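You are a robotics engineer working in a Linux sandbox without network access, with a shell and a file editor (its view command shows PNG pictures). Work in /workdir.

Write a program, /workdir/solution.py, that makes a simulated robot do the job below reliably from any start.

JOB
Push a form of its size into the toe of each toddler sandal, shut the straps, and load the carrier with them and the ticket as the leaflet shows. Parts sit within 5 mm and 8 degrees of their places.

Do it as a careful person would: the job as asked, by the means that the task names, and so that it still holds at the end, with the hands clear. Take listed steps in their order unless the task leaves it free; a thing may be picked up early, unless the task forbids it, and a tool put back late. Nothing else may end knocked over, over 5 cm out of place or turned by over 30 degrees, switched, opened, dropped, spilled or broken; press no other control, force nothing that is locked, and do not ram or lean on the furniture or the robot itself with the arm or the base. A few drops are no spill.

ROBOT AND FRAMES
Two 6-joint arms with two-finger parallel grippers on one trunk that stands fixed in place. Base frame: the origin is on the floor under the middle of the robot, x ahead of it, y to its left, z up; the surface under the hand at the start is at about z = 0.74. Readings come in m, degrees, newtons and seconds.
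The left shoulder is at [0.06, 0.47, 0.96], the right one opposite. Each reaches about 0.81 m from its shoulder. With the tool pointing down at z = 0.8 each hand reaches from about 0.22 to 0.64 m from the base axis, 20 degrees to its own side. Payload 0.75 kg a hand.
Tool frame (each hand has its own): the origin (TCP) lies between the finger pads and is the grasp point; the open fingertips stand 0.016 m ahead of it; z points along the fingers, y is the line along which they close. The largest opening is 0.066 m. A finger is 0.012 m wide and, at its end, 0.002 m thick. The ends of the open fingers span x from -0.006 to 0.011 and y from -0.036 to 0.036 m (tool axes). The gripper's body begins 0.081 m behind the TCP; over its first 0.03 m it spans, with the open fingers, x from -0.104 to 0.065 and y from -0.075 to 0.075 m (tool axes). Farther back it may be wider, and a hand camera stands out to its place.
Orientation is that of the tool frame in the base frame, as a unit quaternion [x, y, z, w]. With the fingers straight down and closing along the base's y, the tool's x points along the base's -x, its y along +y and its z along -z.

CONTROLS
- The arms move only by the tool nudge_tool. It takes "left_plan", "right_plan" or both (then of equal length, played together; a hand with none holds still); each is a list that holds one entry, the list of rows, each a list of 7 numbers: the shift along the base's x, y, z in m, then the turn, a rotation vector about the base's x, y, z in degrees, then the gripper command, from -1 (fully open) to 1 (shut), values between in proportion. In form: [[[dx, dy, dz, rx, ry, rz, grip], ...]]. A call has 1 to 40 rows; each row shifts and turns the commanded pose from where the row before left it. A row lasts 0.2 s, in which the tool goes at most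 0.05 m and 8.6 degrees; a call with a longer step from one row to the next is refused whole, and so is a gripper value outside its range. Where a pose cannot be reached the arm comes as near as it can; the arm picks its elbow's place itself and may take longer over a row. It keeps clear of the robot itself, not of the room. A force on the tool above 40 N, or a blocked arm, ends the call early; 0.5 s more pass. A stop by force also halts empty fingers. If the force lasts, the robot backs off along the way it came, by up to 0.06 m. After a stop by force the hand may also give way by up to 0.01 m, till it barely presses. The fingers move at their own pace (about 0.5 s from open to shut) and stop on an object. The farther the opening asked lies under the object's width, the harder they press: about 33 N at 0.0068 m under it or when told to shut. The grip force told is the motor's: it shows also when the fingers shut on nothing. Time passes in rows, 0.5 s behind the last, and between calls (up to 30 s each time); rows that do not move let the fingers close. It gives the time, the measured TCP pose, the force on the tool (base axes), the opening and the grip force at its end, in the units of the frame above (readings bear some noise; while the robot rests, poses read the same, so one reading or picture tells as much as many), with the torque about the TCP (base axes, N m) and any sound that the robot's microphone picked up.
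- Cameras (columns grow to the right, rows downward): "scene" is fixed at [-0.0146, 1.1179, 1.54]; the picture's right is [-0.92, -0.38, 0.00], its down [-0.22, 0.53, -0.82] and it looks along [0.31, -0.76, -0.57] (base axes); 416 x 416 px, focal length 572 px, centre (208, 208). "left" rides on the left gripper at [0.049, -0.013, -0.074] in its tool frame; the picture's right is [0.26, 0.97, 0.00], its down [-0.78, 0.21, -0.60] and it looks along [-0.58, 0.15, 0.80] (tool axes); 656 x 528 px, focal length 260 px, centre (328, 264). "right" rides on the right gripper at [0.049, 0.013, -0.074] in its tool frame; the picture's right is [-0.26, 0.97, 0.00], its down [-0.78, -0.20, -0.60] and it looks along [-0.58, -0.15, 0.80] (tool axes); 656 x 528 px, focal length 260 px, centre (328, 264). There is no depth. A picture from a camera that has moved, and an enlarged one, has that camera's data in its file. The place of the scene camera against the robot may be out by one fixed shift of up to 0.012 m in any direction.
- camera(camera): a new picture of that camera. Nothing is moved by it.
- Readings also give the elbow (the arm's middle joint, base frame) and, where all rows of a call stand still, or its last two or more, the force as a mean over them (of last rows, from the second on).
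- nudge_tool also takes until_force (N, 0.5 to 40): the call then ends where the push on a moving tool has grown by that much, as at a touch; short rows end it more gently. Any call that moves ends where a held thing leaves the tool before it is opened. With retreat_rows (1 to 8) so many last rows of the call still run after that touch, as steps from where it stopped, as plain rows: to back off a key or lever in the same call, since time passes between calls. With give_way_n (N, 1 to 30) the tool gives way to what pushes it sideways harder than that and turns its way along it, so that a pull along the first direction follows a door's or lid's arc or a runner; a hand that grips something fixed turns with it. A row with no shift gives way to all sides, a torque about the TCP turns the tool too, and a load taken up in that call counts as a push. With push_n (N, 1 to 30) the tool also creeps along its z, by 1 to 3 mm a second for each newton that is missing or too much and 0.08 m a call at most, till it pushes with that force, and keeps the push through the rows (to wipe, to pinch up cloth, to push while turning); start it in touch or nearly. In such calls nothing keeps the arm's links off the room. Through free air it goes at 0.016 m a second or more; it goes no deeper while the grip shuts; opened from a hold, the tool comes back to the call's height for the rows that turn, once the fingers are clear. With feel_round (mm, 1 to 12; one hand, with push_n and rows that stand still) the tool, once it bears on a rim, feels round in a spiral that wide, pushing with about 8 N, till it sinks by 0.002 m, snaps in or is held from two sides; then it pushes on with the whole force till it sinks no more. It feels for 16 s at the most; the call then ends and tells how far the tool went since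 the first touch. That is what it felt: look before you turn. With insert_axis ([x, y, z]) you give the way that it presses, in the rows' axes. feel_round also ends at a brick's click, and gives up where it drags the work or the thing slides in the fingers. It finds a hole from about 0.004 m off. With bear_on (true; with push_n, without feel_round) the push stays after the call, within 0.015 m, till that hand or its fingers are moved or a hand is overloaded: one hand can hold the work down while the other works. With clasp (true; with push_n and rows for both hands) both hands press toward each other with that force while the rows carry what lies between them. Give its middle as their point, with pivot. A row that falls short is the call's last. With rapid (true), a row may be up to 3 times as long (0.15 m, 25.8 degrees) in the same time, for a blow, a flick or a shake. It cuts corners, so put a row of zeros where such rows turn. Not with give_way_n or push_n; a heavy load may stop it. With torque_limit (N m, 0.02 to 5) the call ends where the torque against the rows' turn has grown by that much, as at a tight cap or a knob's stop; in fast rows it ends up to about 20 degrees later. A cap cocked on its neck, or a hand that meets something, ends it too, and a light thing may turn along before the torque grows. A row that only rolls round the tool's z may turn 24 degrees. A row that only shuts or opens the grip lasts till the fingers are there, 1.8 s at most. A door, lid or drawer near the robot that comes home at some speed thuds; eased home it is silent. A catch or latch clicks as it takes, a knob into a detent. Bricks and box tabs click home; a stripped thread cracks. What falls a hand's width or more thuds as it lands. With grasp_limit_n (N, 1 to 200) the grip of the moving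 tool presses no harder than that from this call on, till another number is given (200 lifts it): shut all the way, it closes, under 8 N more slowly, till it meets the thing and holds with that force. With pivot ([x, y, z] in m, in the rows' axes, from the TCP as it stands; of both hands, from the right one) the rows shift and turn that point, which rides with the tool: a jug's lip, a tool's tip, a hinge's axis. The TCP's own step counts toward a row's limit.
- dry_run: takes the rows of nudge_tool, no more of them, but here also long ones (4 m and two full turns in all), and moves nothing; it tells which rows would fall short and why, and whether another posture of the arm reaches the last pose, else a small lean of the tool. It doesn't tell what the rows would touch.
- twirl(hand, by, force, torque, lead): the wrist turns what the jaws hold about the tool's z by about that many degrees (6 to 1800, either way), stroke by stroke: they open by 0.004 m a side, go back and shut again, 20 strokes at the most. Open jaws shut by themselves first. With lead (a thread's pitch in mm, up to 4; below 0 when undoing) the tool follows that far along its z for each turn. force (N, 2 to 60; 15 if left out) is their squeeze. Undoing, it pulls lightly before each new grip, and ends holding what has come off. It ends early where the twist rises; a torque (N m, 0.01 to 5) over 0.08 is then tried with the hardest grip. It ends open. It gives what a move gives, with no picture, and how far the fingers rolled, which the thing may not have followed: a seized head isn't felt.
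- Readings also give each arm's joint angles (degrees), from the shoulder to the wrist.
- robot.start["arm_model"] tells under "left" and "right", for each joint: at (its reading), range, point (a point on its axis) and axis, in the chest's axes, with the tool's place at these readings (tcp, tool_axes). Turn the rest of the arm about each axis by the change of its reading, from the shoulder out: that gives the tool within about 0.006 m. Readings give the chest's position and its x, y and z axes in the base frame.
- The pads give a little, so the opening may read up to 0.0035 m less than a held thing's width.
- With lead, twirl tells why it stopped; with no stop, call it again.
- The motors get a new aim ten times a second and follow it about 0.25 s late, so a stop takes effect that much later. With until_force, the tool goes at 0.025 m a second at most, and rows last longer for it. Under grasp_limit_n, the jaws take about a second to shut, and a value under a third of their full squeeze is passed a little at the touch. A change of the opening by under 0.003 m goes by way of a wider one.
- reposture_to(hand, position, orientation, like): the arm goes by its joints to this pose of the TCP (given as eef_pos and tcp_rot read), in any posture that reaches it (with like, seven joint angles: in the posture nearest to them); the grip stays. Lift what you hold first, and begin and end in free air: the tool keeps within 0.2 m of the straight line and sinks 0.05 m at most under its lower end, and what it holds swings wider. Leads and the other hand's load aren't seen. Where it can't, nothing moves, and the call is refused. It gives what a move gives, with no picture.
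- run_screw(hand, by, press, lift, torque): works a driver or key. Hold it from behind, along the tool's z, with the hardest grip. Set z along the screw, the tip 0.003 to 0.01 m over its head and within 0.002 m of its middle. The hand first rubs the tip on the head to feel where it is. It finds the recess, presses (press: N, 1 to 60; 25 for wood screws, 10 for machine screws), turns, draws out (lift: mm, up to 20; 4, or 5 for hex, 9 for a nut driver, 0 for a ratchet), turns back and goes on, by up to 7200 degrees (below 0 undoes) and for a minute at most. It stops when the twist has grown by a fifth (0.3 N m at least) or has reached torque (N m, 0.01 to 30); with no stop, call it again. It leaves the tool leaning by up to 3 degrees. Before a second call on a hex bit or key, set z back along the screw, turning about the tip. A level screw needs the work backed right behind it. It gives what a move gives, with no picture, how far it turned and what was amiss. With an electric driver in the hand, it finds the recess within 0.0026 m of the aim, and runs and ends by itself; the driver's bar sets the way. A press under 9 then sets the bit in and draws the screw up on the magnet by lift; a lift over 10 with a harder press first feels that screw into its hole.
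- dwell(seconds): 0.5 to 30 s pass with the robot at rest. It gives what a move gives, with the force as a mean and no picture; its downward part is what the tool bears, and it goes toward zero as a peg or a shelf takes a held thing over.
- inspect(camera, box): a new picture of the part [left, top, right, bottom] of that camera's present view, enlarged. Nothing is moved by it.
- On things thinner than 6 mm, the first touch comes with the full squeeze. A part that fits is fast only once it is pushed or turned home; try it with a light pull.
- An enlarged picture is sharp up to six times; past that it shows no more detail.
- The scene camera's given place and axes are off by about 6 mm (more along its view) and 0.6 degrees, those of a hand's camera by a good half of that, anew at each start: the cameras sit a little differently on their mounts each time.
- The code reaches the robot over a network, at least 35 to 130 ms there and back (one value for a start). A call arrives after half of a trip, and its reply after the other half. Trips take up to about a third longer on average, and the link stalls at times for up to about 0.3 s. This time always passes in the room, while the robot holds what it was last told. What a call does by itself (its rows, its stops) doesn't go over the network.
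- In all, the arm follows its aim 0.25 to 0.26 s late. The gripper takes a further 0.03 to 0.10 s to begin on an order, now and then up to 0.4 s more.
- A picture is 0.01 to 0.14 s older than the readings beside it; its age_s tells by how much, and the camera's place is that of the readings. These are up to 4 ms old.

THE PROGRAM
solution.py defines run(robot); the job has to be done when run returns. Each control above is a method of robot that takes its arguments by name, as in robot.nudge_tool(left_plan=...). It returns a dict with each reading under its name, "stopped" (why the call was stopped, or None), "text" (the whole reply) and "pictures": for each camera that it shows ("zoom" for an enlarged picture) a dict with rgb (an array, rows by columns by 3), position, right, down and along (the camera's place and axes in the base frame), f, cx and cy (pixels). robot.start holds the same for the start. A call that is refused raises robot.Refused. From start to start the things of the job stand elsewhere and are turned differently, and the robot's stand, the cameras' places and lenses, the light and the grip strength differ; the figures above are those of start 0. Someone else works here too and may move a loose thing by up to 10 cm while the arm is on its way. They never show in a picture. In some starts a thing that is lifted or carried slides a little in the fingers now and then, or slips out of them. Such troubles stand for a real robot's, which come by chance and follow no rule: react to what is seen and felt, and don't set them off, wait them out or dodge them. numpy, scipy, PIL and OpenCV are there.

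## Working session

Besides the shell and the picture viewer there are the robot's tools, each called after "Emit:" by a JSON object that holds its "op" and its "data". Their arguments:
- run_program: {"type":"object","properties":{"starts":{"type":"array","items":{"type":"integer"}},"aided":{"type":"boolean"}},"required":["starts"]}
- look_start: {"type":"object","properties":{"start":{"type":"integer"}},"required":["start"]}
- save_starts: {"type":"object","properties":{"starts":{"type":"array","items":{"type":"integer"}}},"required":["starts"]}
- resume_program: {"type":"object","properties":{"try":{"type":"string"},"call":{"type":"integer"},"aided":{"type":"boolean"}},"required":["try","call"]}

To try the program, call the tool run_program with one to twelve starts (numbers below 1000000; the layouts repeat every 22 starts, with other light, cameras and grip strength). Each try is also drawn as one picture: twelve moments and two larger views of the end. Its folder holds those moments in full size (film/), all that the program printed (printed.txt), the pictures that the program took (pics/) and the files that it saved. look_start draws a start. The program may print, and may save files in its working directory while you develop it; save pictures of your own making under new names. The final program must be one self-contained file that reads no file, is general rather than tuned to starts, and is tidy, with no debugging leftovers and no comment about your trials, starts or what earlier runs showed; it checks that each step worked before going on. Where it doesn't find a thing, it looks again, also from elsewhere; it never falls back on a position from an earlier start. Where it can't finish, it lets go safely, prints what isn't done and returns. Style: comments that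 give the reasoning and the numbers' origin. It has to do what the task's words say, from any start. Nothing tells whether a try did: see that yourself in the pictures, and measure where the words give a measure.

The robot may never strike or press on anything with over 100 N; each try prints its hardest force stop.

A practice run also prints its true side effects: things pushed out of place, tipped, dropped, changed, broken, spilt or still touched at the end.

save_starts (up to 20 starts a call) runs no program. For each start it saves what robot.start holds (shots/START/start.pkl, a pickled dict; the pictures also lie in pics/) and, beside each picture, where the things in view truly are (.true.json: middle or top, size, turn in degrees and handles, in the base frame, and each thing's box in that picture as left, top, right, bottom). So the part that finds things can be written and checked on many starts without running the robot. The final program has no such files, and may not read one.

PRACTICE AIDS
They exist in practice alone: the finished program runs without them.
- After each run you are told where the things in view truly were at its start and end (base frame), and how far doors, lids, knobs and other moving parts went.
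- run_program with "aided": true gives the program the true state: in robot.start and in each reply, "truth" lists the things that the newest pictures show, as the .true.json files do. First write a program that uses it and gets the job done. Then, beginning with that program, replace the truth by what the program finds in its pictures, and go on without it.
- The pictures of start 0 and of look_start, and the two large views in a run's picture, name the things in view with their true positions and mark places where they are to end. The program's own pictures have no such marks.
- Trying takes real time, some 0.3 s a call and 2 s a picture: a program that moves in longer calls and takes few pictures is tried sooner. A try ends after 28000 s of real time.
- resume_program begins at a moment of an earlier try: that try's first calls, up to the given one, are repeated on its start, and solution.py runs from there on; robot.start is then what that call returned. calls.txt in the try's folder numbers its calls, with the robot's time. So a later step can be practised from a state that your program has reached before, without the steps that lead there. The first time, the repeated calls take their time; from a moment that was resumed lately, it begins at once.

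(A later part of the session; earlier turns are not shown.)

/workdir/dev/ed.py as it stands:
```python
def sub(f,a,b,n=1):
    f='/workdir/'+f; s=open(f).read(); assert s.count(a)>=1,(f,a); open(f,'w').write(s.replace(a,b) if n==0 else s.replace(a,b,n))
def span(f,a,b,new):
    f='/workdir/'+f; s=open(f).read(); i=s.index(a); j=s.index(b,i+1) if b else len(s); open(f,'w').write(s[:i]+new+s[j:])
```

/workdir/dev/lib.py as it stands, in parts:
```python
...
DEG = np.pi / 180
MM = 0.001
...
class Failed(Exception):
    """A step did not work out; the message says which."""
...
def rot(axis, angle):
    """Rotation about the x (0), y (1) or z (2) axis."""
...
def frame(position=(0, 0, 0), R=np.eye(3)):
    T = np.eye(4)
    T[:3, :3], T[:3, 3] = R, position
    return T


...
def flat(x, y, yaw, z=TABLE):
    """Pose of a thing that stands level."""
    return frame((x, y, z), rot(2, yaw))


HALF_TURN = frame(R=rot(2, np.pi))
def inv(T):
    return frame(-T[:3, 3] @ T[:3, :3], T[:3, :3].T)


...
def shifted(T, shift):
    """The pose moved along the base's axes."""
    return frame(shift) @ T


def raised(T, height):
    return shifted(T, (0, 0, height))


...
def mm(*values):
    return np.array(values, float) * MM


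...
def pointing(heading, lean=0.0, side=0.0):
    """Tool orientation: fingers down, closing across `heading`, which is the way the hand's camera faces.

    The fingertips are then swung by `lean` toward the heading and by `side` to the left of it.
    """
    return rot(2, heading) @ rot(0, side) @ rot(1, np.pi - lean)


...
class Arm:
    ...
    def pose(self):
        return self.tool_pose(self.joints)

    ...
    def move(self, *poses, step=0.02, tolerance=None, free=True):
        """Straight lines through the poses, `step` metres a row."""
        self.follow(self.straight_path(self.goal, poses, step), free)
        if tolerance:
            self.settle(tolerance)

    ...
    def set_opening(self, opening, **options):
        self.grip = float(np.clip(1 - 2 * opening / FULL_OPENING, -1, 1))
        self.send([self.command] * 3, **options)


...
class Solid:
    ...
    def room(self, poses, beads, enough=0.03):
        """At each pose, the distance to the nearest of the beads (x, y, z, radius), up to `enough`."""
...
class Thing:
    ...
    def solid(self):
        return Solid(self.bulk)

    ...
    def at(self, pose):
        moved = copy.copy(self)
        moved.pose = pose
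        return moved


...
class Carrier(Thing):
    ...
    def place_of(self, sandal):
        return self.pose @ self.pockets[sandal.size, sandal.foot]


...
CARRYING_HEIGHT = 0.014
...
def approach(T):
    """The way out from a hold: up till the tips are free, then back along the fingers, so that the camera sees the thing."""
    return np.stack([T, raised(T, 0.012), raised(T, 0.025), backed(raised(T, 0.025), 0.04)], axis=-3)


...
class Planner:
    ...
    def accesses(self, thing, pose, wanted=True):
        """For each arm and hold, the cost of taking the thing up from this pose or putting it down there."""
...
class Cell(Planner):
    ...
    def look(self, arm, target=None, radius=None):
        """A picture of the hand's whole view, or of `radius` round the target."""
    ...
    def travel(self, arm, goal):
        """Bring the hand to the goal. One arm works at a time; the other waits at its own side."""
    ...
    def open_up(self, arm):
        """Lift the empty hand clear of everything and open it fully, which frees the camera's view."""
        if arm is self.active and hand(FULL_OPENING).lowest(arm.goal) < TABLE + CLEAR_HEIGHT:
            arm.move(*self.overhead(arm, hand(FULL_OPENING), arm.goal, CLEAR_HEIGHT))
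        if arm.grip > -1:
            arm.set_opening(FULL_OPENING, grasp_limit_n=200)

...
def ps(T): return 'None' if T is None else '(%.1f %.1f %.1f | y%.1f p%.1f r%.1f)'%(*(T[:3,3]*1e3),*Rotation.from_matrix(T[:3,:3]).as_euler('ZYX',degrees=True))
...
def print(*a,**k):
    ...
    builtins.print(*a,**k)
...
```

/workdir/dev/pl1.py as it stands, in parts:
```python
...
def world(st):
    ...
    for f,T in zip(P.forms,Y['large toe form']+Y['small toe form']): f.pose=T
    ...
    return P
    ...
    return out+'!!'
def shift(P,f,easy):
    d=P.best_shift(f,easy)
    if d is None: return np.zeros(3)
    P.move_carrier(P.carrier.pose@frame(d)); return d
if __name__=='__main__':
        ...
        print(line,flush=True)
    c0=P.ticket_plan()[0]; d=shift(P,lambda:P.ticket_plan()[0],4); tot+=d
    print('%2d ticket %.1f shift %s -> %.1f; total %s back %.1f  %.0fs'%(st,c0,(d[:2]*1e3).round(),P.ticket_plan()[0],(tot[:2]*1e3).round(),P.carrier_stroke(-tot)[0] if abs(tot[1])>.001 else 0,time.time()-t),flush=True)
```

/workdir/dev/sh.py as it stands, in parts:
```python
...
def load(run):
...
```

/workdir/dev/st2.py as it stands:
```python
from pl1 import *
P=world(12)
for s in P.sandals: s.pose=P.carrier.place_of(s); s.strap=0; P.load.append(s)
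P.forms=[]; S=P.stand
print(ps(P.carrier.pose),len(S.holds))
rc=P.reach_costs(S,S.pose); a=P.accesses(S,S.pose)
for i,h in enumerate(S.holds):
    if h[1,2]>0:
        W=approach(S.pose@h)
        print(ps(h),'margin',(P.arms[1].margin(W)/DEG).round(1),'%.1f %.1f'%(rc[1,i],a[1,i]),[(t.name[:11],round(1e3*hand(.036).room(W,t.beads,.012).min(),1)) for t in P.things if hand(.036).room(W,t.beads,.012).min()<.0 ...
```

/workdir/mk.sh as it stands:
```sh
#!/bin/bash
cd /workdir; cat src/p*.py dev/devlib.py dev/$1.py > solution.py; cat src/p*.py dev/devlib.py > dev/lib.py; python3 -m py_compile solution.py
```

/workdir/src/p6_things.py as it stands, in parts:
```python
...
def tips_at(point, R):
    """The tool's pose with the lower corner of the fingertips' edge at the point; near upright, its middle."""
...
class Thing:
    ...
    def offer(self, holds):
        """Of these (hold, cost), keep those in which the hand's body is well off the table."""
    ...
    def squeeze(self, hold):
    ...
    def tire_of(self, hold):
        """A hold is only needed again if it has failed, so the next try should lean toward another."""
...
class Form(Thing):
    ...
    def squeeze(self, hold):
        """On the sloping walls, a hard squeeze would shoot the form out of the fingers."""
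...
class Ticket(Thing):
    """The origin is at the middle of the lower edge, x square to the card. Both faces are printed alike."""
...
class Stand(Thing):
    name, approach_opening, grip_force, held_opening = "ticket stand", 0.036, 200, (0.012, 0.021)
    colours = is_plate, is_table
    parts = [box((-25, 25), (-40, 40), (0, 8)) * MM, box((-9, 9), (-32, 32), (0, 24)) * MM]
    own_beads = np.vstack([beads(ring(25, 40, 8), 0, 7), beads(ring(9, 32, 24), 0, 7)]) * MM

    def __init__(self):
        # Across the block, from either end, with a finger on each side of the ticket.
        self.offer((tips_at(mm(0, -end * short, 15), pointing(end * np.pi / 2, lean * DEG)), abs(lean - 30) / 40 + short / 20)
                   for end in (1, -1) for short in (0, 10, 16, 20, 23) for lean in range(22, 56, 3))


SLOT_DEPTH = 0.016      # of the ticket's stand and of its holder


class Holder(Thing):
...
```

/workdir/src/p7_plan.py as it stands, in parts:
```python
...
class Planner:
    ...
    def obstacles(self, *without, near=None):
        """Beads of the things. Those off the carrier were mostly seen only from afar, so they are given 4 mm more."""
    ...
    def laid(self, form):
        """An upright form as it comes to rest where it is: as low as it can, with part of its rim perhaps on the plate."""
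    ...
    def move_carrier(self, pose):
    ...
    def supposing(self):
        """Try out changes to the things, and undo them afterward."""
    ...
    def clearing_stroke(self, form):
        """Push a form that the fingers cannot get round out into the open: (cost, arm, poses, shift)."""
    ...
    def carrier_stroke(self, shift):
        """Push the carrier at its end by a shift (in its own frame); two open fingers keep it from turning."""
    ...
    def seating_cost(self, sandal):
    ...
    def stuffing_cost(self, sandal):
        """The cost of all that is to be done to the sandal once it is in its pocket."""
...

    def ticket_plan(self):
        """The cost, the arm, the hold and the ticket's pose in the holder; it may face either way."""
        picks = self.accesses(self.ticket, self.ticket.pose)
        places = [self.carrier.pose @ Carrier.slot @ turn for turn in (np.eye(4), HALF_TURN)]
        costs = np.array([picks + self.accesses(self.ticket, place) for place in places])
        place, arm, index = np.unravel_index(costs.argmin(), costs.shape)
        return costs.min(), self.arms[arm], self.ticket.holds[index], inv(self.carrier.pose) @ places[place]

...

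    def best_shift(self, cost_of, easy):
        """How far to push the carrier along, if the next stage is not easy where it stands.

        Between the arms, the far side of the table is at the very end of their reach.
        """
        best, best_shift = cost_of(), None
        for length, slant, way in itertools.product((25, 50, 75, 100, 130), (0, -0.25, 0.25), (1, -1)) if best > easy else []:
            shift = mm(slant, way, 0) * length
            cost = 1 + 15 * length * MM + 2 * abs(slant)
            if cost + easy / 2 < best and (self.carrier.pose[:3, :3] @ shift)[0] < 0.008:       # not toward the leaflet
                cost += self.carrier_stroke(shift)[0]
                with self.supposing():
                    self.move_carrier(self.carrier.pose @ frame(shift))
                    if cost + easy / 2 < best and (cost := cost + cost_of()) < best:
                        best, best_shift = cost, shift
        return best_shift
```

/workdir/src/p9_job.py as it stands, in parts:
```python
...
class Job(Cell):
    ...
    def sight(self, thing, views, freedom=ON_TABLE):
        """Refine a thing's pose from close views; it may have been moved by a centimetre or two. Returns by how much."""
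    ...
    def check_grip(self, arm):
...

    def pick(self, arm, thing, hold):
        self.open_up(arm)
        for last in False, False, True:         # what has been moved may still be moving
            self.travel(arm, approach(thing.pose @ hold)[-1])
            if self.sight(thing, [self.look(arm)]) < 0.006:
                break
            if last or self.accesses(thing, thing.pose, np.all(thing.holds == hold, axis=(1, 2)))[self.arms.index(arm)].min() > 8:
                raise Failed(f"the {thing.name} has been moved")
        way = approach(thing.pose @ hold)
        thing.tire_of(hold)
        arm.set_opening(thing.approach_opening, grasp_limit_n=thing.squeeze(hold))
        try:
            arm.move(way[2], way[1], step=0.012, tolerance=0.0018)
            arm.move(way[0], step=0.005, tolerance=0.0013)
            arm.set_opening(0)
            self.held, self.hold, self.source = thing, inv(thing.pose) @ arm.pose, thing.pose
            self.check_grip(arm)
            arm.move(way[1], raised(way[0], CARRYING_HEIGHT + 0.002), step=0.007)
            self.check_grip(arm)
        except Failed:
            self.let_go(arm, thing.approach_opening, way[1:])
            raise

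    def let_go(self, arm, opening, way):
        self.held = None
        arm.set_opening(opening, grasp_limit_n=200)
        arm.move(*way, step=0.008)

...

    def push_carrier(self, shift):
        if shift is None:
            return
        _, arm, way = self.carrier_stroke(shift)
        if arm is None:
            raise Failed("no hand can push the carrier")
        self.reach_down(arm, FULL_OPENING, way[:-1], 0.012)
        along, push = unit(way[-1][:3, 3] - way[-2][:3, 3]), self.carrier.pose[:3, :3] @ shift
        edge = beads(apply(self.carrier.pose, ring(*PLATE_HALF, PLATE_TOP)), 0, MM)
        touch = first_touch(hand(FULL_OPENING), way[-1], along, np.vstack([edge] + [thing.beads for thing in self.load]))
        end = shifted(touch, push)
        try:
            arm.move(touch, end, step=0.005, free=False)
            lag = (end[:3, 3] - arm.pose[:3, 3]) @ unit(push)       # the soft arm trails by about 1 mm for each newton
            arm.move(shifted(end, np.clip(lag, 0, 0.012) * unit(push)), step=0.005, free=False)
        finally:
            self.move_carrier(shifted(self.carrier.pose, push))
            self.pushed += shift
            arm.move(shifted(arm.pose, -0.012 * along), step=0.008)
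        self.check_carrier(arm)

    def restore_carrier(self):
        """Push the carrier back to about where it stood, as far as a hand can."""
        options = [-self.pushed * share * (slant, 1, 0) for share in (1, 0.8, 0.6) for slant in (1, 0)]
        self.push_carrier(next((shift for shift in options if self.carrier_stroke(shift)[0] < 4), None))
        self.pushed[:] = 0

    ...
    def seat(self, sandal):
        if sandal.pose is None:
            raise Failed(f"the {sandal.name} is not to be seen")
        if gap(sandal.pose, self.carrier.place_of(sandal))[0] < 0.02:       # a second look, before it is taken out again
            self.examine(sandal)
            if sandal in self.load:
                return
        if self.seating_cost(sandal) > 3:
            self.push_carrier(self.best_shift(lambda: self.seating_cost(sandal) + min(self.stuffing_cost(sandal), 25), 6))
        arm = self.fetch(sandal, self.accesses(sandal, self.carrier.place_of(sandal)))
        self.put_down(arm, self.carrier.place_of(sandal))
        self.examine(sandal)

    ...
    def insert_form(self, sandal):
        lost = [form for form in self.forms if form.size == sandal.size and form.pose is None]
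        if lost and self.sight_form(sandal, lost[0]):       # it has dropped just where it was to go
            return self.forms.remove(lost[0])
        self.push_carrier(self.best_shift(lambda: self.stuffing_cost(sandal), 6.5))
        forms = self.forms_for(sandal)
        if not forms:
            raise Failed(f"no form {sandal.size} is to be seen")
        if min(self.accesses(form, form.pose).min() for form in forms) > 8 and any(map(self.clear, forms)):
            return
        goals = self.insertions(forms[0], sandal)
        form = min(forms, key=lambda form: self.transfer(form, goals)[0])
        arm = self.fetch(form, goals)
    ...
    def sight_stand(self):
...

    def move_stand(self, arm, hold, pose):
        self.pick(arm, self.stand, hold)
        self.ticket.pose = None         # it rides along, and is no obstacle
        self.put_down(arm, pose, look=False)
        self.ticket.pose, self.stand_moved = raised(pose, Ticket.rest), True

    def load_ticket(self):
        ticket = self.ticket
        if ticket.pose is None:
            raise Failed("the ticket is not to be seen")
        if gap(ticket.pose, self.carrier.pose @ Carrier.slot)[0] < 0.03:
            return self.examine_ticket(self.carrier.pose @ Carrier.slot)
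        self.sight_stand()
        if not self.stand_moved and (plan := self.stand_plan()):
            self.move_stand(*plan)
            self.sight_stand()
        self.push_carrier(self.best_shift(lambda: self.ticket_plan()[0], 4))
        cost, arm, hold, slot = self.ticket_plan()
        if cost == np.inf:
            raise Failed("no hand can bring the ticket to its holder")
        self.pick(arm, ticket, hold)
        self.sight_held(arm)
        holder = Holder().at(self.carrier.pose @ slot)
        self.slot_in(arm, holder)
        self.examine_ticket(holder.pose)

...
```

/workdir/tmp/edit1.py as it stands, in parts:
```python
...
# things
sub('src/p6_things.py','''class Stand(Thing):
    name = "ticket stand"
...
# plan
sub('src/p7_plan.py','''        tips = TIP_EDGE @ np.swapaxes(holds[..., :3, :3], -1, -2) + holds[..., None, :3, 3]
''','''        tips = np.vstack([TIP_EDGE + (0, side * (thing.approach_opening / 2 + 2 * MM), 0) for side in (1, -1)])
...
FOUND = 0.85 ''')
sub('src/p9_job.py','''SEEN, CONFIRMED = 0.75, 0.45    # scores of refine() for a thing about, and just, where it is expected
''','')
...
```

```bash
cd /workdir && python3 - <<'EOF'
import sys; sys.path.insert(0,'dev')
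from ed import *
span('src/p6_things.py','''        # Across the block, from either end''','''

SLOT_DEPTH''','''        # The block is too low for a far reach, so it is slid along by the ticket in it, pinched from either edge.
        self.offer((tips_at(mm(0, -end * short, 48), pointing(end * np.pi / 2, lean * DEG)), abs(lean - 40) / 40 + short / 20)
                   for end in (1, -1) for short in (0, 10) for lean in range(30, 71, 5))
''')
sub('src/p6_things.py','"ticket stand", 0.036, 200, (0.012, 0.021)','"ticket stand", 0.02, 200, (-0.001, 0.004)')
span('src/p9_job.py','''    def pick(self, arm, thing, hold):''','''    def let_go(''','''    def pick(self, arm, thing, hold, lift=True):
        self.open_up(arm)
        for last in False, False, True:         # what has been moved may still be moving
            self.travel(arm, approach(thing.pose @ hold)[-1])
            if self.sight(thing, [self.look(arm)]) < 0.006:
                break
            if last or self.accesses(thing, thing.pose, np.all(thing.holds == hold, axis=(1, 2)))[self.arms.index(arm)].min() > 8:
                raise Failed(f"the {thing.name} has been moved")
        way = approach(thing.pose @ hold)
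        thing.tire_of(hold)
        arm.set_opening(thing.approach_opening, grasp_limit_n=thing.squeeze(hold))
        try:
            arm.move(way[2], way[1], step=0.012, tolerance=0.0018)
            arm.move(way[0], step=0.005, tolerance=0.0013)
            arm.set_opening(0)
            self.held, self.hold, self.source = thing, inv(thing.pose) @ arm.pose, thing.pose
            self.check_grip(arm)
            if lift:
                arm.move(way[1], raised(way[0], CARRYING_HEIGHT + 0.002), step=0.007)
                self.check_grip(arm)
        except Failed:
            self.let_go(arm, thing.approach_opening, way[1:])
            raise

''')
span('src/p9_job.py','''    def move_stand(''','''    def load_ticket(''','''    def move_stand(self, arm, hold, pose):
        self.pick(arm, self.stand, hold, lift=False)
        self.stand_moved = True
        try:
            arm.move(pose @ hold, step=0.002, free=False)
        finally:
            self.let_go(arm, Stand.approach_opening, approach(arm.goal)[1:])
        self.stand.pose, self.ticket.pose = pose, raised(pose, Ticket.rest)

''')
EOF
./mk.sh e12; cd dev; export OMP_NUM_THREADS=1; sed -i 's/hand(.036)/hand(.02)/g' st2.py; python3 st2.py | cut -c1-150 ;  python3 st1.py 12
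```

```text
(564.0 116.0 740.0 | y7.0 p0.0 r0.0) 36
(-0.0 -1.1 65.9 | y-90.0 p30.0 r-180.0) margin [-57.3 -57.3 -57.3 -57.3] inf inf []
(-0.0 -2.6 65.7 | y-90.0 p35.0 r-180.0) margin [-57.3 -57.3 -57.3 -57.3] inf inf []
(-0.0 -4.2 65.4 | y-90.0 p40.0 r180.0) margin [-57.3 -57.3 -57.3  -1.6] inf inf []
(-0.0 -5.7 65.0 | y-90.0 p45.0 r180.0) margin [-57.3 -57.3 -57.3   5.8] inf inf []
(-0.0 -7.1 64.4 | y-90.0 p50.0 r180.0) margin [-6.  -4.5 -3.2  8.5] inf inf []
(-0.0 -8.5 63.7 | y-90.0 p55.0 r180.0) margin [-3.1 -1.6 -0.1  9.8] inf inf []
(-0.0 -9.9 62.9 | y-90.0 p60.0 r180.0) margin [-2.1 -0.5  1.1 10.1] inf inf []
(-0.0 -11.1 62.0 | y-90.0 p65.0 r180.0) margin [-2.1 -0.5  1.2  9.6] inf inf []
(-0.0 -12.3 61.0 | y-90.0 p70.0 r180.0) margin [-2.9 -1.2  0.6  8.5] inf inf []
(-0.0 -11.1 65.9 | y-90.0 p30.0 r-180.0) margin [-57.3 -57.3 -57.3 -57.3] inf inf []
(-0.0 -12.6 65.7 | y-90.0 p35.0 r-180.0) margin [-57.3 -57.3 -57.3 -57.3] inf inf []
(-0.0 -14.2 65.4 | y-90.0 p40.0 r180.0) margin [-57.3 -57.3 -57.3   4.3] inf inf []
(-0.0 -15.7 65.0 | y-90.0 p45.0 r180.0) margin [-6.2 -4.9 -3.8  8.5] inf inf []
(-0.0 -17.1 64.4 | y-90.0 p50.0 r180.0) margin [-2.  -0.6  0.7 10.6] inf inf []
(-0.0 -18.5 63.7 | y-90.0 p55.0 r180.0) margin [-0.3  1.2  2.6 11.6] inf inf []
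(-0.0 -19.9 62.9 | y-90.0 p60.0 r180.0) margin [ 0.3  1.8  3.3 11.7] inf inf []
(-0.0 -21.1 62.0 | y-90.0 p65.0 r180.0) margin [-0.   1.6  3.2 11. ] inf inf []
(-0.0 -22.3 61.0 | y-90.0 p70.0 r180.0) margin [-1.   0.7  2.5  9.8] inf inf []
12 stand (727.0 -188.0 740.0 | y-32.0 p0.0 r0.0) pick 6.0 1s
```

```bash
cd /workdir && python3 - <<'EOF'
import sys; sys.path.insert(0,'dev')
from ed import *
sub('src/p6_things.py','''tips_at(mm(0, -end * short, 48), pointing(end * np.pi / 2, lean * DEG)), abs(lean - 40) / 40 + short / 20)
                   for end in (1, -1) for short in (0, 10) for lean in range(30, 71, 5))''','''tips_at(mm(0, -end * 12, z), pointing(end * np.pi / 2, lean * DEG)), abs(lean - 40) / 40 + z / 50)
                   for end in (1, -1) for z in (48, 58, 66) for lean in range(30, 71, 5))''')
EOF
./mk.sh e12; cd dev; export OMP_NUM_THREADS=1; python3 st2.py | grep -v "inf inf"| cut -c1-150 ;  python3 st1.py 12
```

```text
(564.0 116.0 740.0 | y7.0 p0.0 r0.0) 54
(-0.0 -21.9 62.9 | y-90.0 p60.0 r180.0) margin [ 0.7  2.2  3.8 12. ] 1.6 2.2 []
(-0.0 -20.5 73.7 | y-90.0 p55.0 r180.0) margin [ 1.4  2.8  4.2 12.9] 1.5 2.1 []
(-0.0 -21.9 72.9 | y-90.0 p60.0 r180.0) margin [ 2.   3.4  4.9 13. ] 1.4 2.1 []
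(-0.0 -23.1 72.0 | y-90.0 p65.0 r180.0) margin [ 1.7  3.2  4.8 12.5] 1.5 2.2 []
(-0.0 -24.3 71.0 | y-90.0 p70.0 r180.0) margin [ 0.8  2.4  4.1 11.3] 1.8 2.4 []
(-0.0 -19.1 82.4 | y-90.0 p50.0 r180.0) margin [ 0.7  1.9  3.  12.5] 1.6 2.2 []
(-0.0 -20.5 81.7 | y-90.0 p55.0 r180.0) margin [ 2.4  3.7  5.  13.6] 1.4 2.0 []
(-0.0 -21.9 80.9 | y-90.0 p60.0 r180.0) margin [ 2.9  4.3  5.8 13.9] 1.4 2.0 []
(-0.0 -23.1 80.0 | y-90.0 p65.0 r180.0) margin [ 2.7  4.2  5.8 13.4] 1.5 2.1 []
(-0.0 -24.3 79.0 | y-90.0 p70.0 r180.0) margin [ 1.9  3.5  5.1 12.2] 1.7 2.3 []
12 stand (727.0 -188.0 740.0 | y-32.0 p0.0 r0.0) pick 6.0 standpick 2.0 -> (698.4 -204.5 740.0 | y-22.0 p0.0 r0.0) hold (-0.0 -20.5 81.7 | y-90.0 p55.0 r180.0) pick 0.9 shift [0. 0. 0.] plan inf (1.6 -0.9 51.7 | y150.0 p10.0 r-180.0) 2s
```

```bash
cd /workdir && python3 - <<'EOF'
import sys; sys.path.insert(0,'dev')
from ed import *
span('src/p7_plan.py','''    def ticket_plan(self):''','''    def best_shift(''','''    def ticket_plan(self, with_taking=True):
        """The cost, the arm, the hold and the ticket's pose in the holder; it may face either way."""
        picks = self.accesses(self.ticket, self.ticket.pose) if with_taking else self.ticket.hold_costs / 2
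        places = [self.carrier.pose @ Carrier.slot @ turn for turn in (np.eye(4), HALF_TURN)]
        costs = np.array([picks + self.accesses(self.ticket, place) for place in places])
        place, arm, index = np.unravel_index(costs.argmin(), costs.shape)
        return costs.min(), self.arms[arm], self.ticket.holds[index], inv(self.carrier.pose) @ places[place]

    def stand_plan(self):
        """A better place for a stand whose ticket is too far or too askew to be taken safely: (arm, hold, pose), or None.

        It stays well within the 5 cm and 30 degrees by which things may be out of place.
        """
        stand, ticket = self.stand, self.ticket
        best, plan = self.ticket_plan()[0], None
        picks = self.accesses(stand, stand.pose)
        for heading, length, turn in itertools.product(range(90, 271, 30), (0.018, 0.033), (0, -10, 10, -20, 20)) if best > 6 else []:
            with self.supposing():
                stand.pose = shifted(stand.pose @ frame(R=rot(2, turn * DEG)), length * rot(2, heading * DEG)[:, 0])
                ticket.pose = raised(stand.pose, Ticket.rest)
                if stand.solid.room(stand.pose, self.obstacles(stand, ticket)) > 0.006:
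                    costs = picks + self.accesses(stand, stand.pose, np.isfinite(picks))
                    arm, index = np.unravel_index(costs.argmin(), costs.shape)
                    if (cost := costs.min() / 2 + 20 * length) < best and (cost := cost + self.ticket_plan()[0]) < best:
                        best, plan = cost, (self.arms[arm], stand.holds[index], stand.pose)
        return plan

    def ticket_cost(self):
        """If taking the ticket is what is hard, its stand can still be moved."""
        return min(self.ticket_plan()[0], 4 + 2 * self.ticket_plan(with_taking=False)[0])

''')
sub('src/p9_job.py','''        if not self.stand_moved and (plan := self.stand_plan()):
            self.move_stand(*plan)
            self.sight_stand()
        self.push_carrier(self.best_shift(lambda: self.ticket_plan()[0], 4))
''','''        self.push_carrier(self.best_shift(self.ticket_cost, 4))
        if not self.stand_moved and (plan := self.stand_plan()):
            self.move_stand(*plan)
            self.sight_stand()
''')
EOF
./mk.sh e12; cd dev; export OMP_NUM_THREADS=1; cat > st1.py <<'EOF'
from pl1 import *
for st in map(int,sys.argv[1:]):
  for pre in (0,-50,-100,50) if st==12 else (0,):
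    P=world(st)
    for s in P.sandals: s.pose=P.carrier.place_of(s); s.strap=0; P.load.append(s)
    P.move_carrier(P.carrier.pose@frame(mm(0,pre,0)))
    P.forms=[]; t=time.time()
    line='%d plan %.1f'%(st,P.ticket_plan()[0]); d=shift(P,P.ticket_cost,4); line+=' shift %s plan %.1f place %.1f'%((d*1e3).round(),P.ticket_plan()[0],P.ticket_plan(False)[0])
    plan=P.stand_plan()
    if plan:
        line+=' stand -> %s'%(ps(plan[2])); P.stand.pose=plan[2]; P.ticket.pose=raised(plan[2],.0075)
    c,arm,h,_=P.ticket_plan(); line+=' plan %.1f %s'%(c,ps(h)); line+=' back %.1f'%P.carrier_stroke(-d-mm(0,pre,0)+1e-9)[0]
    print(line,'%.0fs'%(time.time()-t),flush=True)
EOF
python3 st1.py 12 0 4 8 9 20 21 2>&1 | cut -c1-220
```

```text
12 plan inf shift [ -25. -100.    0.] plan inf place 0.9 stand -> (710.5 -216.6 740.0 | y-22.0 p0.0 r0.0) plan 2.1 (1.2 0.2 60.8 | y-170.0 p45.0 r-180.0) back 0.3 3s
12 plan inf shift [ -6. -25.   0.] plan inf place 5.9 stand -> (710.5 -216.6 740.0 | y-32.0 p0.0 r0.0) plan 6.3 (4.5 1.6 65.0 | y-160.0 p50.0 r-180.0) back 1.0 2s
12 plan inf shift [0. 0. 0.] plan inf place 2.3 stand -> (727.0 -221.0 740.0 | y-32.0 p0.0 r0.0) plan 8.5 (5.8 2.7 63.6 | y-155.0 p50.0 r180.0) back inf 1s
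12 plan inf shift [ -32. -130.    0.] plan inf place 1.0 stand -> (698.4 -204.5 740.0 | y-22.0 p0.0 r0.0) plan 1.9 (0.0 0.0 62.0 | y-175.0 p45.0 r-180.0) back 0.1 5s
0 plan inf shift [  0. -50.   0.] plan 2.6 place 1.2 plan 2.6 (0.0 0.0 69.0 | y180.0 p50.0 r180.0) back 0.3 1s
4 plan 5.6 shift [  0. -25.   0.] plan 2.9 place 0.6 plan 2.9 (0.0 0.0 69.0 | y175.0 p50.0 r180.0) back 0.0 2s
8 plan 1.3 shift [0. 0. 0.] plan 1.3 place 0.4 plan 1.3 (0.0 0.0 62.0 | y-175.0 p40.0 r-180.0) back inf 1s
9 plan 2.3 shift [0. 0. 0.] plan 2.3 place 0.2 plan 2.3 (1.2 0.2 60.8 | y-170.0 p45.0 r-180.0) back inf 1s
20 plan 2.5 shift [0. 0. 0.] plan 2.5 place 0.2 plan 2.5 (1.4 0.2 61.0 | y-170.0 p55.0 r-180.0) back inf 2s
21 plan 1.2 shift [0. 0. 0.] plan 1.2 place 0.5 plan 1.2 (0.0 0.0 62.0 | y180.0 p45.0 r180.0) back inf 1s
```

```bash
cd /workdir && python3 - <<'EOF'
import sys; sys.path.insert(0,'dev')
from ed import *
sub('src/p9_job.py','''            self.move_stand(*plan)
            self.sight_stand()
''','''            self.move_stand(*plan)
            self.sight_stand()
            self.push_carrier(self.best_shift(self.ticket_cost, 3))
''')
sub('dev/st1.py',"P.ticket.pose=raised(plan[2],.0075)\n","P.ticket.pose=raised(plan[2],.0075); line+=' %.1f'%P.ticket_plan()[0]; d2=shift(P,P.ticket_cost,3); d=d+d2; line+=' shift %s'%((d2*1e3).round())\n")
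sub('dev/st1.py',"(0,-50,-100,50)","(-25,-50,-75,-100,-130)")
EOF
./mk.sh e12; cd dev; export OMP_NUM_THREADS=1; python3 st1.py 12 2>&1 | cut -c1-220; python3 pl1.py 12 | cut -c1-200
```

```text
12 plan inf shift [-19. -75.   0.] plan inf place 1.1 stand -> (710.5 -216.6 740.0 | y-22.0 p0.0 r0.0) 2.2 shift [0. 0. 0.] plan 2.2 (1.2 0.2 60.8 | y-170.0 p45.0 r-180.0) back 0.5 2s
12 plan inf shift [ -6. -25.   0.] plan inf place 5.9 stand -> (710.5 -216.6 740.0 | y-32.0 p0.0 r0.0) 6.3 shift [0. 0. 0.] plan 6.3 (4.5 1.6 65.0 | y-160.0 p50.0 r-180.0) back 1.0 2s
12 plan inf shift [0. 0. 0.] plan inf place 7.1 stand -> (710.5 -216.6 740.0 | y-22.0 p0.0 r0.0) 7.3 shift [0. 0. 0.] plan 7.3 (3.2 0.8 66.7 | y-165.0 p55.0 r-180.0) back inf 1s
12 plan inf shift [0. 0. 0.] plan inf place 2.3 stand -> (727.0 -221.0 740.0 | y-32.0 p0.0 r0.0) 8.5 shift [0. 0. 0.] plan 8.5 (5.8 2.7 63.6 | y-155.0 p50.0 r180.0) back inf 1s
12 plan inf shift [0. 0. 0.] plan inf place 1.1 plan inf (1.6 -0.9 51.7 | y150.0 p10.0 r-180.0) back inf 1s
12 24 L  0.1 r4.1>(0.52 0.00c) l0.3 | ins4.2 l10.5L25>(0.44 0.17p) l4.8L20 push1.0 strap0.0
12 24 R  0.1 l0.4 | ins5.0 r12.8L25>(0.46 -0.03p) l6.4L15 push1.0 strap0.0
12 21 L  0.3 r4.8>(0.52 -0.05c) l1.0 | ins6.8 l14.4L25>(0.45 0.10p) l8.2L20 push4.3 strap0.8
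12 21 R  0.4 l5.4>(0.39 -0.05) r0.9 | 19.1 SHIFT[  0. -50.] | ins7.0 r14.5L30 push2.2 strap0.6
12 ticket inf shift [0. 0.] -> inf; total [  0. -50.] back inf  62s
```

```bash
cd /workdir && python3 - <<'EOF'
import sys; sys.path.insert(0,'dev')
from ed import *
span('src/p7_plan.py','''    def best_shift(''',None,'''    def best_shifts(self, cost_of, easy, most=2):
        """How to push the carrier along, if the next stage is not easy where it stands: (cost, shifts).

        Between the arms, the far side of the table is at the very end of their reach. Where one push does not
        do, two slanting ones, to and fro, bring the carrier nearer.
        """
        best, shifts = cost_of(), []
        options = [(1, *option) for option in itertools.product((25, 50, 75, 100, 130), (0, -0.25, 0.25), (1, -1))]
        options += [(2, *option) for option in itertools.product((50, 90), (-0.25, 0.25), (1, -1))] * (most > 1)
        for pushes, length, slant, way in options if best > easy else []:
            shift = mm(slant, way, 0) * length
            cost, least = 1 + 15 * length * MM + 2 * abs(slant), easy / 2 if pushes == 1 else easy + 5
            if cost + least < best and (self.carrier.pose[:3, :3] @ shift)[0] < 0.008:       # not toward the leaflet
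                cost += self.carrier_stroke(shift)[0]
                with self.supposing():
                    self.move_carrier(self.carrier.pose @ frame(shift))
                    if cost + least < best:
                        rest, more = self.best_shifts(cost_of, easy, 1) if pushes > 1 else (cost_of(), [])
                        if cost + rest < best:
                            best, shifts = cost + rest, [shift] + more
        return best, shifts
''')
sub('src/p9_job.py','''    def push_carrier(self, shift):
        if shift is None:
            return
''','''    def make_easy(self, cost_of, easy, most=1):
        for shift in self.best_shifts(cost_of, easy, most)[1]:
            self.push_carrier(shift)

    def push_carrier(self, shift):
''')
sub('src/p9_job.py','''        self.push_carrier(next((shift for shift in options if self.carrier_stroke(shift)[0] < 4), None))
''','''        for shift in [shift for shift in options if self.carrier_stroke(shift)[0] < 4][:1]:
            self.push_carrier(shift)
''')
sub('src/p9_job.py','''self.push_carrier(self.best_shift(lambda: self.seating_cost(sandal) + min(self.stuffing_cost(sandal), 25), 6))''','''self.make_easy(lambda: self.seating_cost(sandal) + min(self.stuffing_cost(sandal), 25), 6)''')
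sub('src/p9_job.py','''self.push_carrier(self.best_shift(lambda: self.stuffing_cost(sandal), 6.5))''','''self.make_easy(lambda: self.stuffing_cost(sandal), 6.5)''')
sub('src/p9_job.py','''self.push_carrier(self.best_shift(self.ticket_cost, 4))''','''self.make_easy(self.ticket_cost, 4, most=2)''')
sub('src/p9_job.py','''self.push_carrier(self.best_shift(self.ticket_cost, 3))''','''self.make_easy(self.ticket_cost, 3)''')
sub('src/p7_plan.py','def best_shifts(self, cost_of, easy, most=2):','def best_shifts(self, cost_of, easy, most):')
sub('dev/pl1.py','''def shift(P,f,easy):
    d=P.best_shift(f,easy)
    if d is None: return np.zeros(3)
    P.move_carrier(P.carrier.pose@frame(d)); return d''','''def shift(P,f,easy,most=1):
    d=sum(P.best_shifts(f,easy,most)[1],np.zeros(3))
    P.move_carrier(P.carrier.pose@frame(d)); return d''')
sub('dev/st1.py','shift(P,P.ticket_cost,4)','shift(P,P.ticket_cost,4,2)')
EOF
./mk.sh e12; cd dev; export OMP_NUM_THREADS=1; python3 st1.py 12 2>&1 | cut -c1-220
```

```text
12 plan inf shift [-19. -75.   0.] plan inf place 1.1 stand -> (710.5 -216.6 740.0 | y-22.0 p0.0 r0.0) 2.2 shift [0. 0. 0.] plan 2.2 (1.2 0.2 60.8 | y-170.0 p45.0 r-180.0) back 0.5 2s
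12 plan inf shift [ -6. -25.   0.] plan inf place 5.9 stand -> (710.5 -216.6 740.0 | y-32.0 p0.0 r0.0) 6.3 shift [0. 0. 0.] plan 6.3 (4.5 1.6 65.0 | y-160.0 p50.0 r-180.0) back 1.0 2s
12 plan inf shift [0. 0. 0.] plan inf place 7.1 stand -> (710.5 -216.6 740.0 | y-22.0 p0.0 r0.0) 7.3 shift [0. 0. 0.] plan 7.3 (3.2 0.8 66.7 | y-165.0 p55.0 r-180.0) back inf 2s
12 plan inf shift [0. 0. 0.] plan inf place 2.3 stand -> (727.0 -221.0 740.0 | y-32.0 p0.0 r0.0) 8.5 shift [0. 0. 0.] plan 8.5 (5.8 2.7 63.6 | y-155.0 p50.0 r180.0) back inf 1s
12 plan inf shift [0. 0. 0.] plan inf place 1.1 plan inf (1.6 -0.9 51.7 | y150.0 p10.0 r-180.0) back inf 1s
```

```bash
cd /workdir/dev; export OMP_NUM_THREADS=1; cat > st3.py <<'EOF'
from pl1 import *
P=world(12)
for s in P.sandals: s.pose=P.carrier.place_of(s); s.strap=0; P.load.append(s)
P.forms=[]
P.move_carrier(P.carrier.pose@frame(mm(0,-50,0)))
for L in 25,50,90:
  for sl in 0,-.25:
    for w in 1,-1:
        sh=mm(sl,w,0)*L; c=P.carrier_stroke(sh)[0]
        with P.supposing():
            P.move_carrier(P.carrier.pose@frame(sh)); print(L,sl,w,'stroke %.1f'%c,'cost %.1f'%P.ticket_cost(),P.best_shifts(P.ticket_cost,4,1))
EOF
python3 st3.py
```

```text
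25 0 1 stroke inf cost inf (np.float64(8.915634120613358), [array([-0.0187, -0.075 ,  0.    ])])
25 0 -1 stroke 0.1 cost 18.1 (np.float64(18.149769193269996), [])
25 -0.25 1 stroke inf cost inf (np.float64(8.111196525219997), [array([-0.0325, -0.13  ,  0.    ])])
25 -0.25 -1 stroke 0.2 cost 15.8 (np.float64(15.752936988894715), [])
50 0 1 stroke inf cost inf (np.float64(8.860597499067334), [array([-0.025, -0.1  ,  0.   ])])
50 0 -1 stroke inf cost 8.6 (np.float64(8.63822742189609), [])
50 -0.25 1 stroke inf cost inf (np.float64(8.102983224187785), [array([-0.0325, -0.13  ,  0.    ])])
50 -0.25 -1 stroke inf cost 6.7 (np.float64(6.65372131120332), [])
90 0 1 stroke inf cost 19.5 (np.float64(9.233901845993955), [array([-0.0325, -0.13  ,  0.    ])])
90 0 -1 stroke inf cost 5.8 (np.float64(5.849459380790483), [])
90 -0.25 1 stroke inf cost 9.6 (np.float64(8.238772031886796), [array([-0.0325, -0.13  ,  0.    ])])
90 -0.25 -1 stroke inf cost 4.7 (np.float64(4.728518096594955), [])
```

```bash
cd /workdir && python3 - <<'EOF'
import sys; sys.path.insert(0,'dev')
from ed import *
span('src/p7_plan.py','''    def best_shifts(''',None,'''    def best_shift(self, cost_of, easy):
        """How far to push the carrier along, if the next stage is not easy where it stands; else None.

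        Between the arms, the far side of the table is at the very end of their reach. So a push that also
        brings the carrier nearer is preferred; none may bring it toward the leaflet.
        """
        best, best_shift = cost_of(), None
        for length, slant, way in itertools.product((25, 50, 75, 100, 130), (-0.25, 0, 0.25), (1, -1)) if best > easy else []:
            shift = mm(slant, way, 0) * length
            farther = (self.carrier.pose[:3, :3] @ shift)[0]
            cost = 1 + 20 * length * MM + 20 * farther
            if cost + easy / 2 < best and farther < 0.008:
                cost += self.carrier_stroke(shift)[0]
                with self.supposing():
                    self.move_carrier(self.carrier.pose @ frame(shift))
                    if cost + easy / 2 < best and (cost := cost + cost_of()) < best:
                        best, best_shift = cost, shift
        return best_shift
''')
sub('src/p9_job.py','''    def make_easy(self, cost_of, easy, most=1):
        for shift in self.best_shifts(cost_of, easy, most)[1]:
            self.push_carrier(shift)
''','''    def make_easy(self, cost_of, easy):
        if (shift := self.best_shift(cost_of, easy)) is not None:
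            self.push_carrier(shift)
''')
sub('src/p9_job.py',', 4, most=2)',', 4)')
sub('dev/pl1.py','''def shift(P,f,easy,most=1):
    d=sum(P.best_shifts(f,easy,most)[1],np.zeros(3))
''','''def shift(P,f,easy):
    d=P.best_shift(f,easy)
    if d is None: return np.zeros(3)
''')
span('dev/pl1.py',"    c0=P.ticket_plan()[0]; d=shift(",None,'''    c0=P.ticket_plan()[0]; d=shift(P,P.ticket_cost,4); tot+=d; plan=P.stand_plan()
    if plan: print('stand ->',ps(plan[2])); P.stand.pose=plan[2]; P.ticket.pose=raised(plan[2],.0075); tot+=shift(P,P.ticket_cost,3)
    print('%2d ticket %.1f shift %s -> %.1f %s; total %s back %.1f  %.0fs'%(st,c0,(d[:2]*1e3).round(),P.ticket_plan()[0],ps(P.ticket_plan()[2]),(tot[:2]*1e3).round(),P.carrier_stroke(-tot)[0] if abs(tot[1])>.001 else 0,time.time()-t),flush=True)
''')
EOF
./mk.sh e12; cd dev; export OMP_NUM_THREADS=1; python3 pl1.py 12 | cut -c1-200 & cat > cl1.py <<'EOF'
from pl1 import *
P=world(1)
for s in P.sandals[:2]: s.pose=P.carrier.place_of(s); P.load.append(s)
f=P.forms[0]; P.forms.pop(1); f.pose=flat(.36,.003,185*DEG); t=time.time()
print(P.accesses(f,f.pose).min()); c,arm,way,sh=P.clearing_stroke(f); print(c,arm and arm.name,ps(way[-1]),sh,time.time()-t)
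P=world(10); s=P.sandals[0]; s.pose=P.carrier.place_of(s); P.load.append(s); f=P.forms[0]; f.pose=P.laid(f.at(flat(.381,.065,52*DEG))).pose; print(ps(f.pose))
a=P.accesses(f,f.pose); print(a.min(),ps(f.holds[a.min(0).argmin()])); c,arm,way,sh=P.clearing_stroke(f); print(c,arm and arm.name,ps(way[-1]),sh,time.time()-t)
EOF
python3 cl1.py; wait
```

```text
inf
1.6465109123533914 right (318.4 25.6 763.1 | y-60.0 p10.0 r180.0) [ 0.0272 -0.0127  0.    ] 0.3093223571777344
(381.0 65.0 747.1 | y52.0 p-7.5 r-10.1)
2.3185329822061 (-5.1 0.0 19.9 | y180.0 p30.0 r180.0)
1.4404123093362062 left (409.0 106.9 775.1 | y-120.0 p10.0 r-180.0) [-0.0185 -0.0236  0.    ] 0.8554577827453613
12 24 L  0.1 r4.1>(0.52 0.00c) l0.3 | ins4.2 l10.5L25>(0.44 0.17p) l4.8L20 push1.0 strap0.0
12 24 R  0.1 l0.4 | ins5.0 r12.8L25>(0.46 -0.03p) l6.4L15 push1.0 strap0.0
12 21 L  0.3 r4.8>(0.52 -0.05c) l1.0 | ins6.8 l14.4L25>(0.45 0.10p) l8.2L20 push4.3 strap0.8
12 21 R  0.4 l5.4>(0.39 -0.05) r0.9 | 19.1 SHIFT[-12. -50.] | ins6.8 r14.5L30 push2.0 strap0.5
stand -> (710.5 -216.6 740.0 | y-22.0 p0.0 r0.0)
12 ticket inf shift [-12. -50.] -> 2.1 (1.2 0.2 60.8 | y-170.0 p45.0 r-180.0); total [ -25. -100.] back 0.3  70s
```

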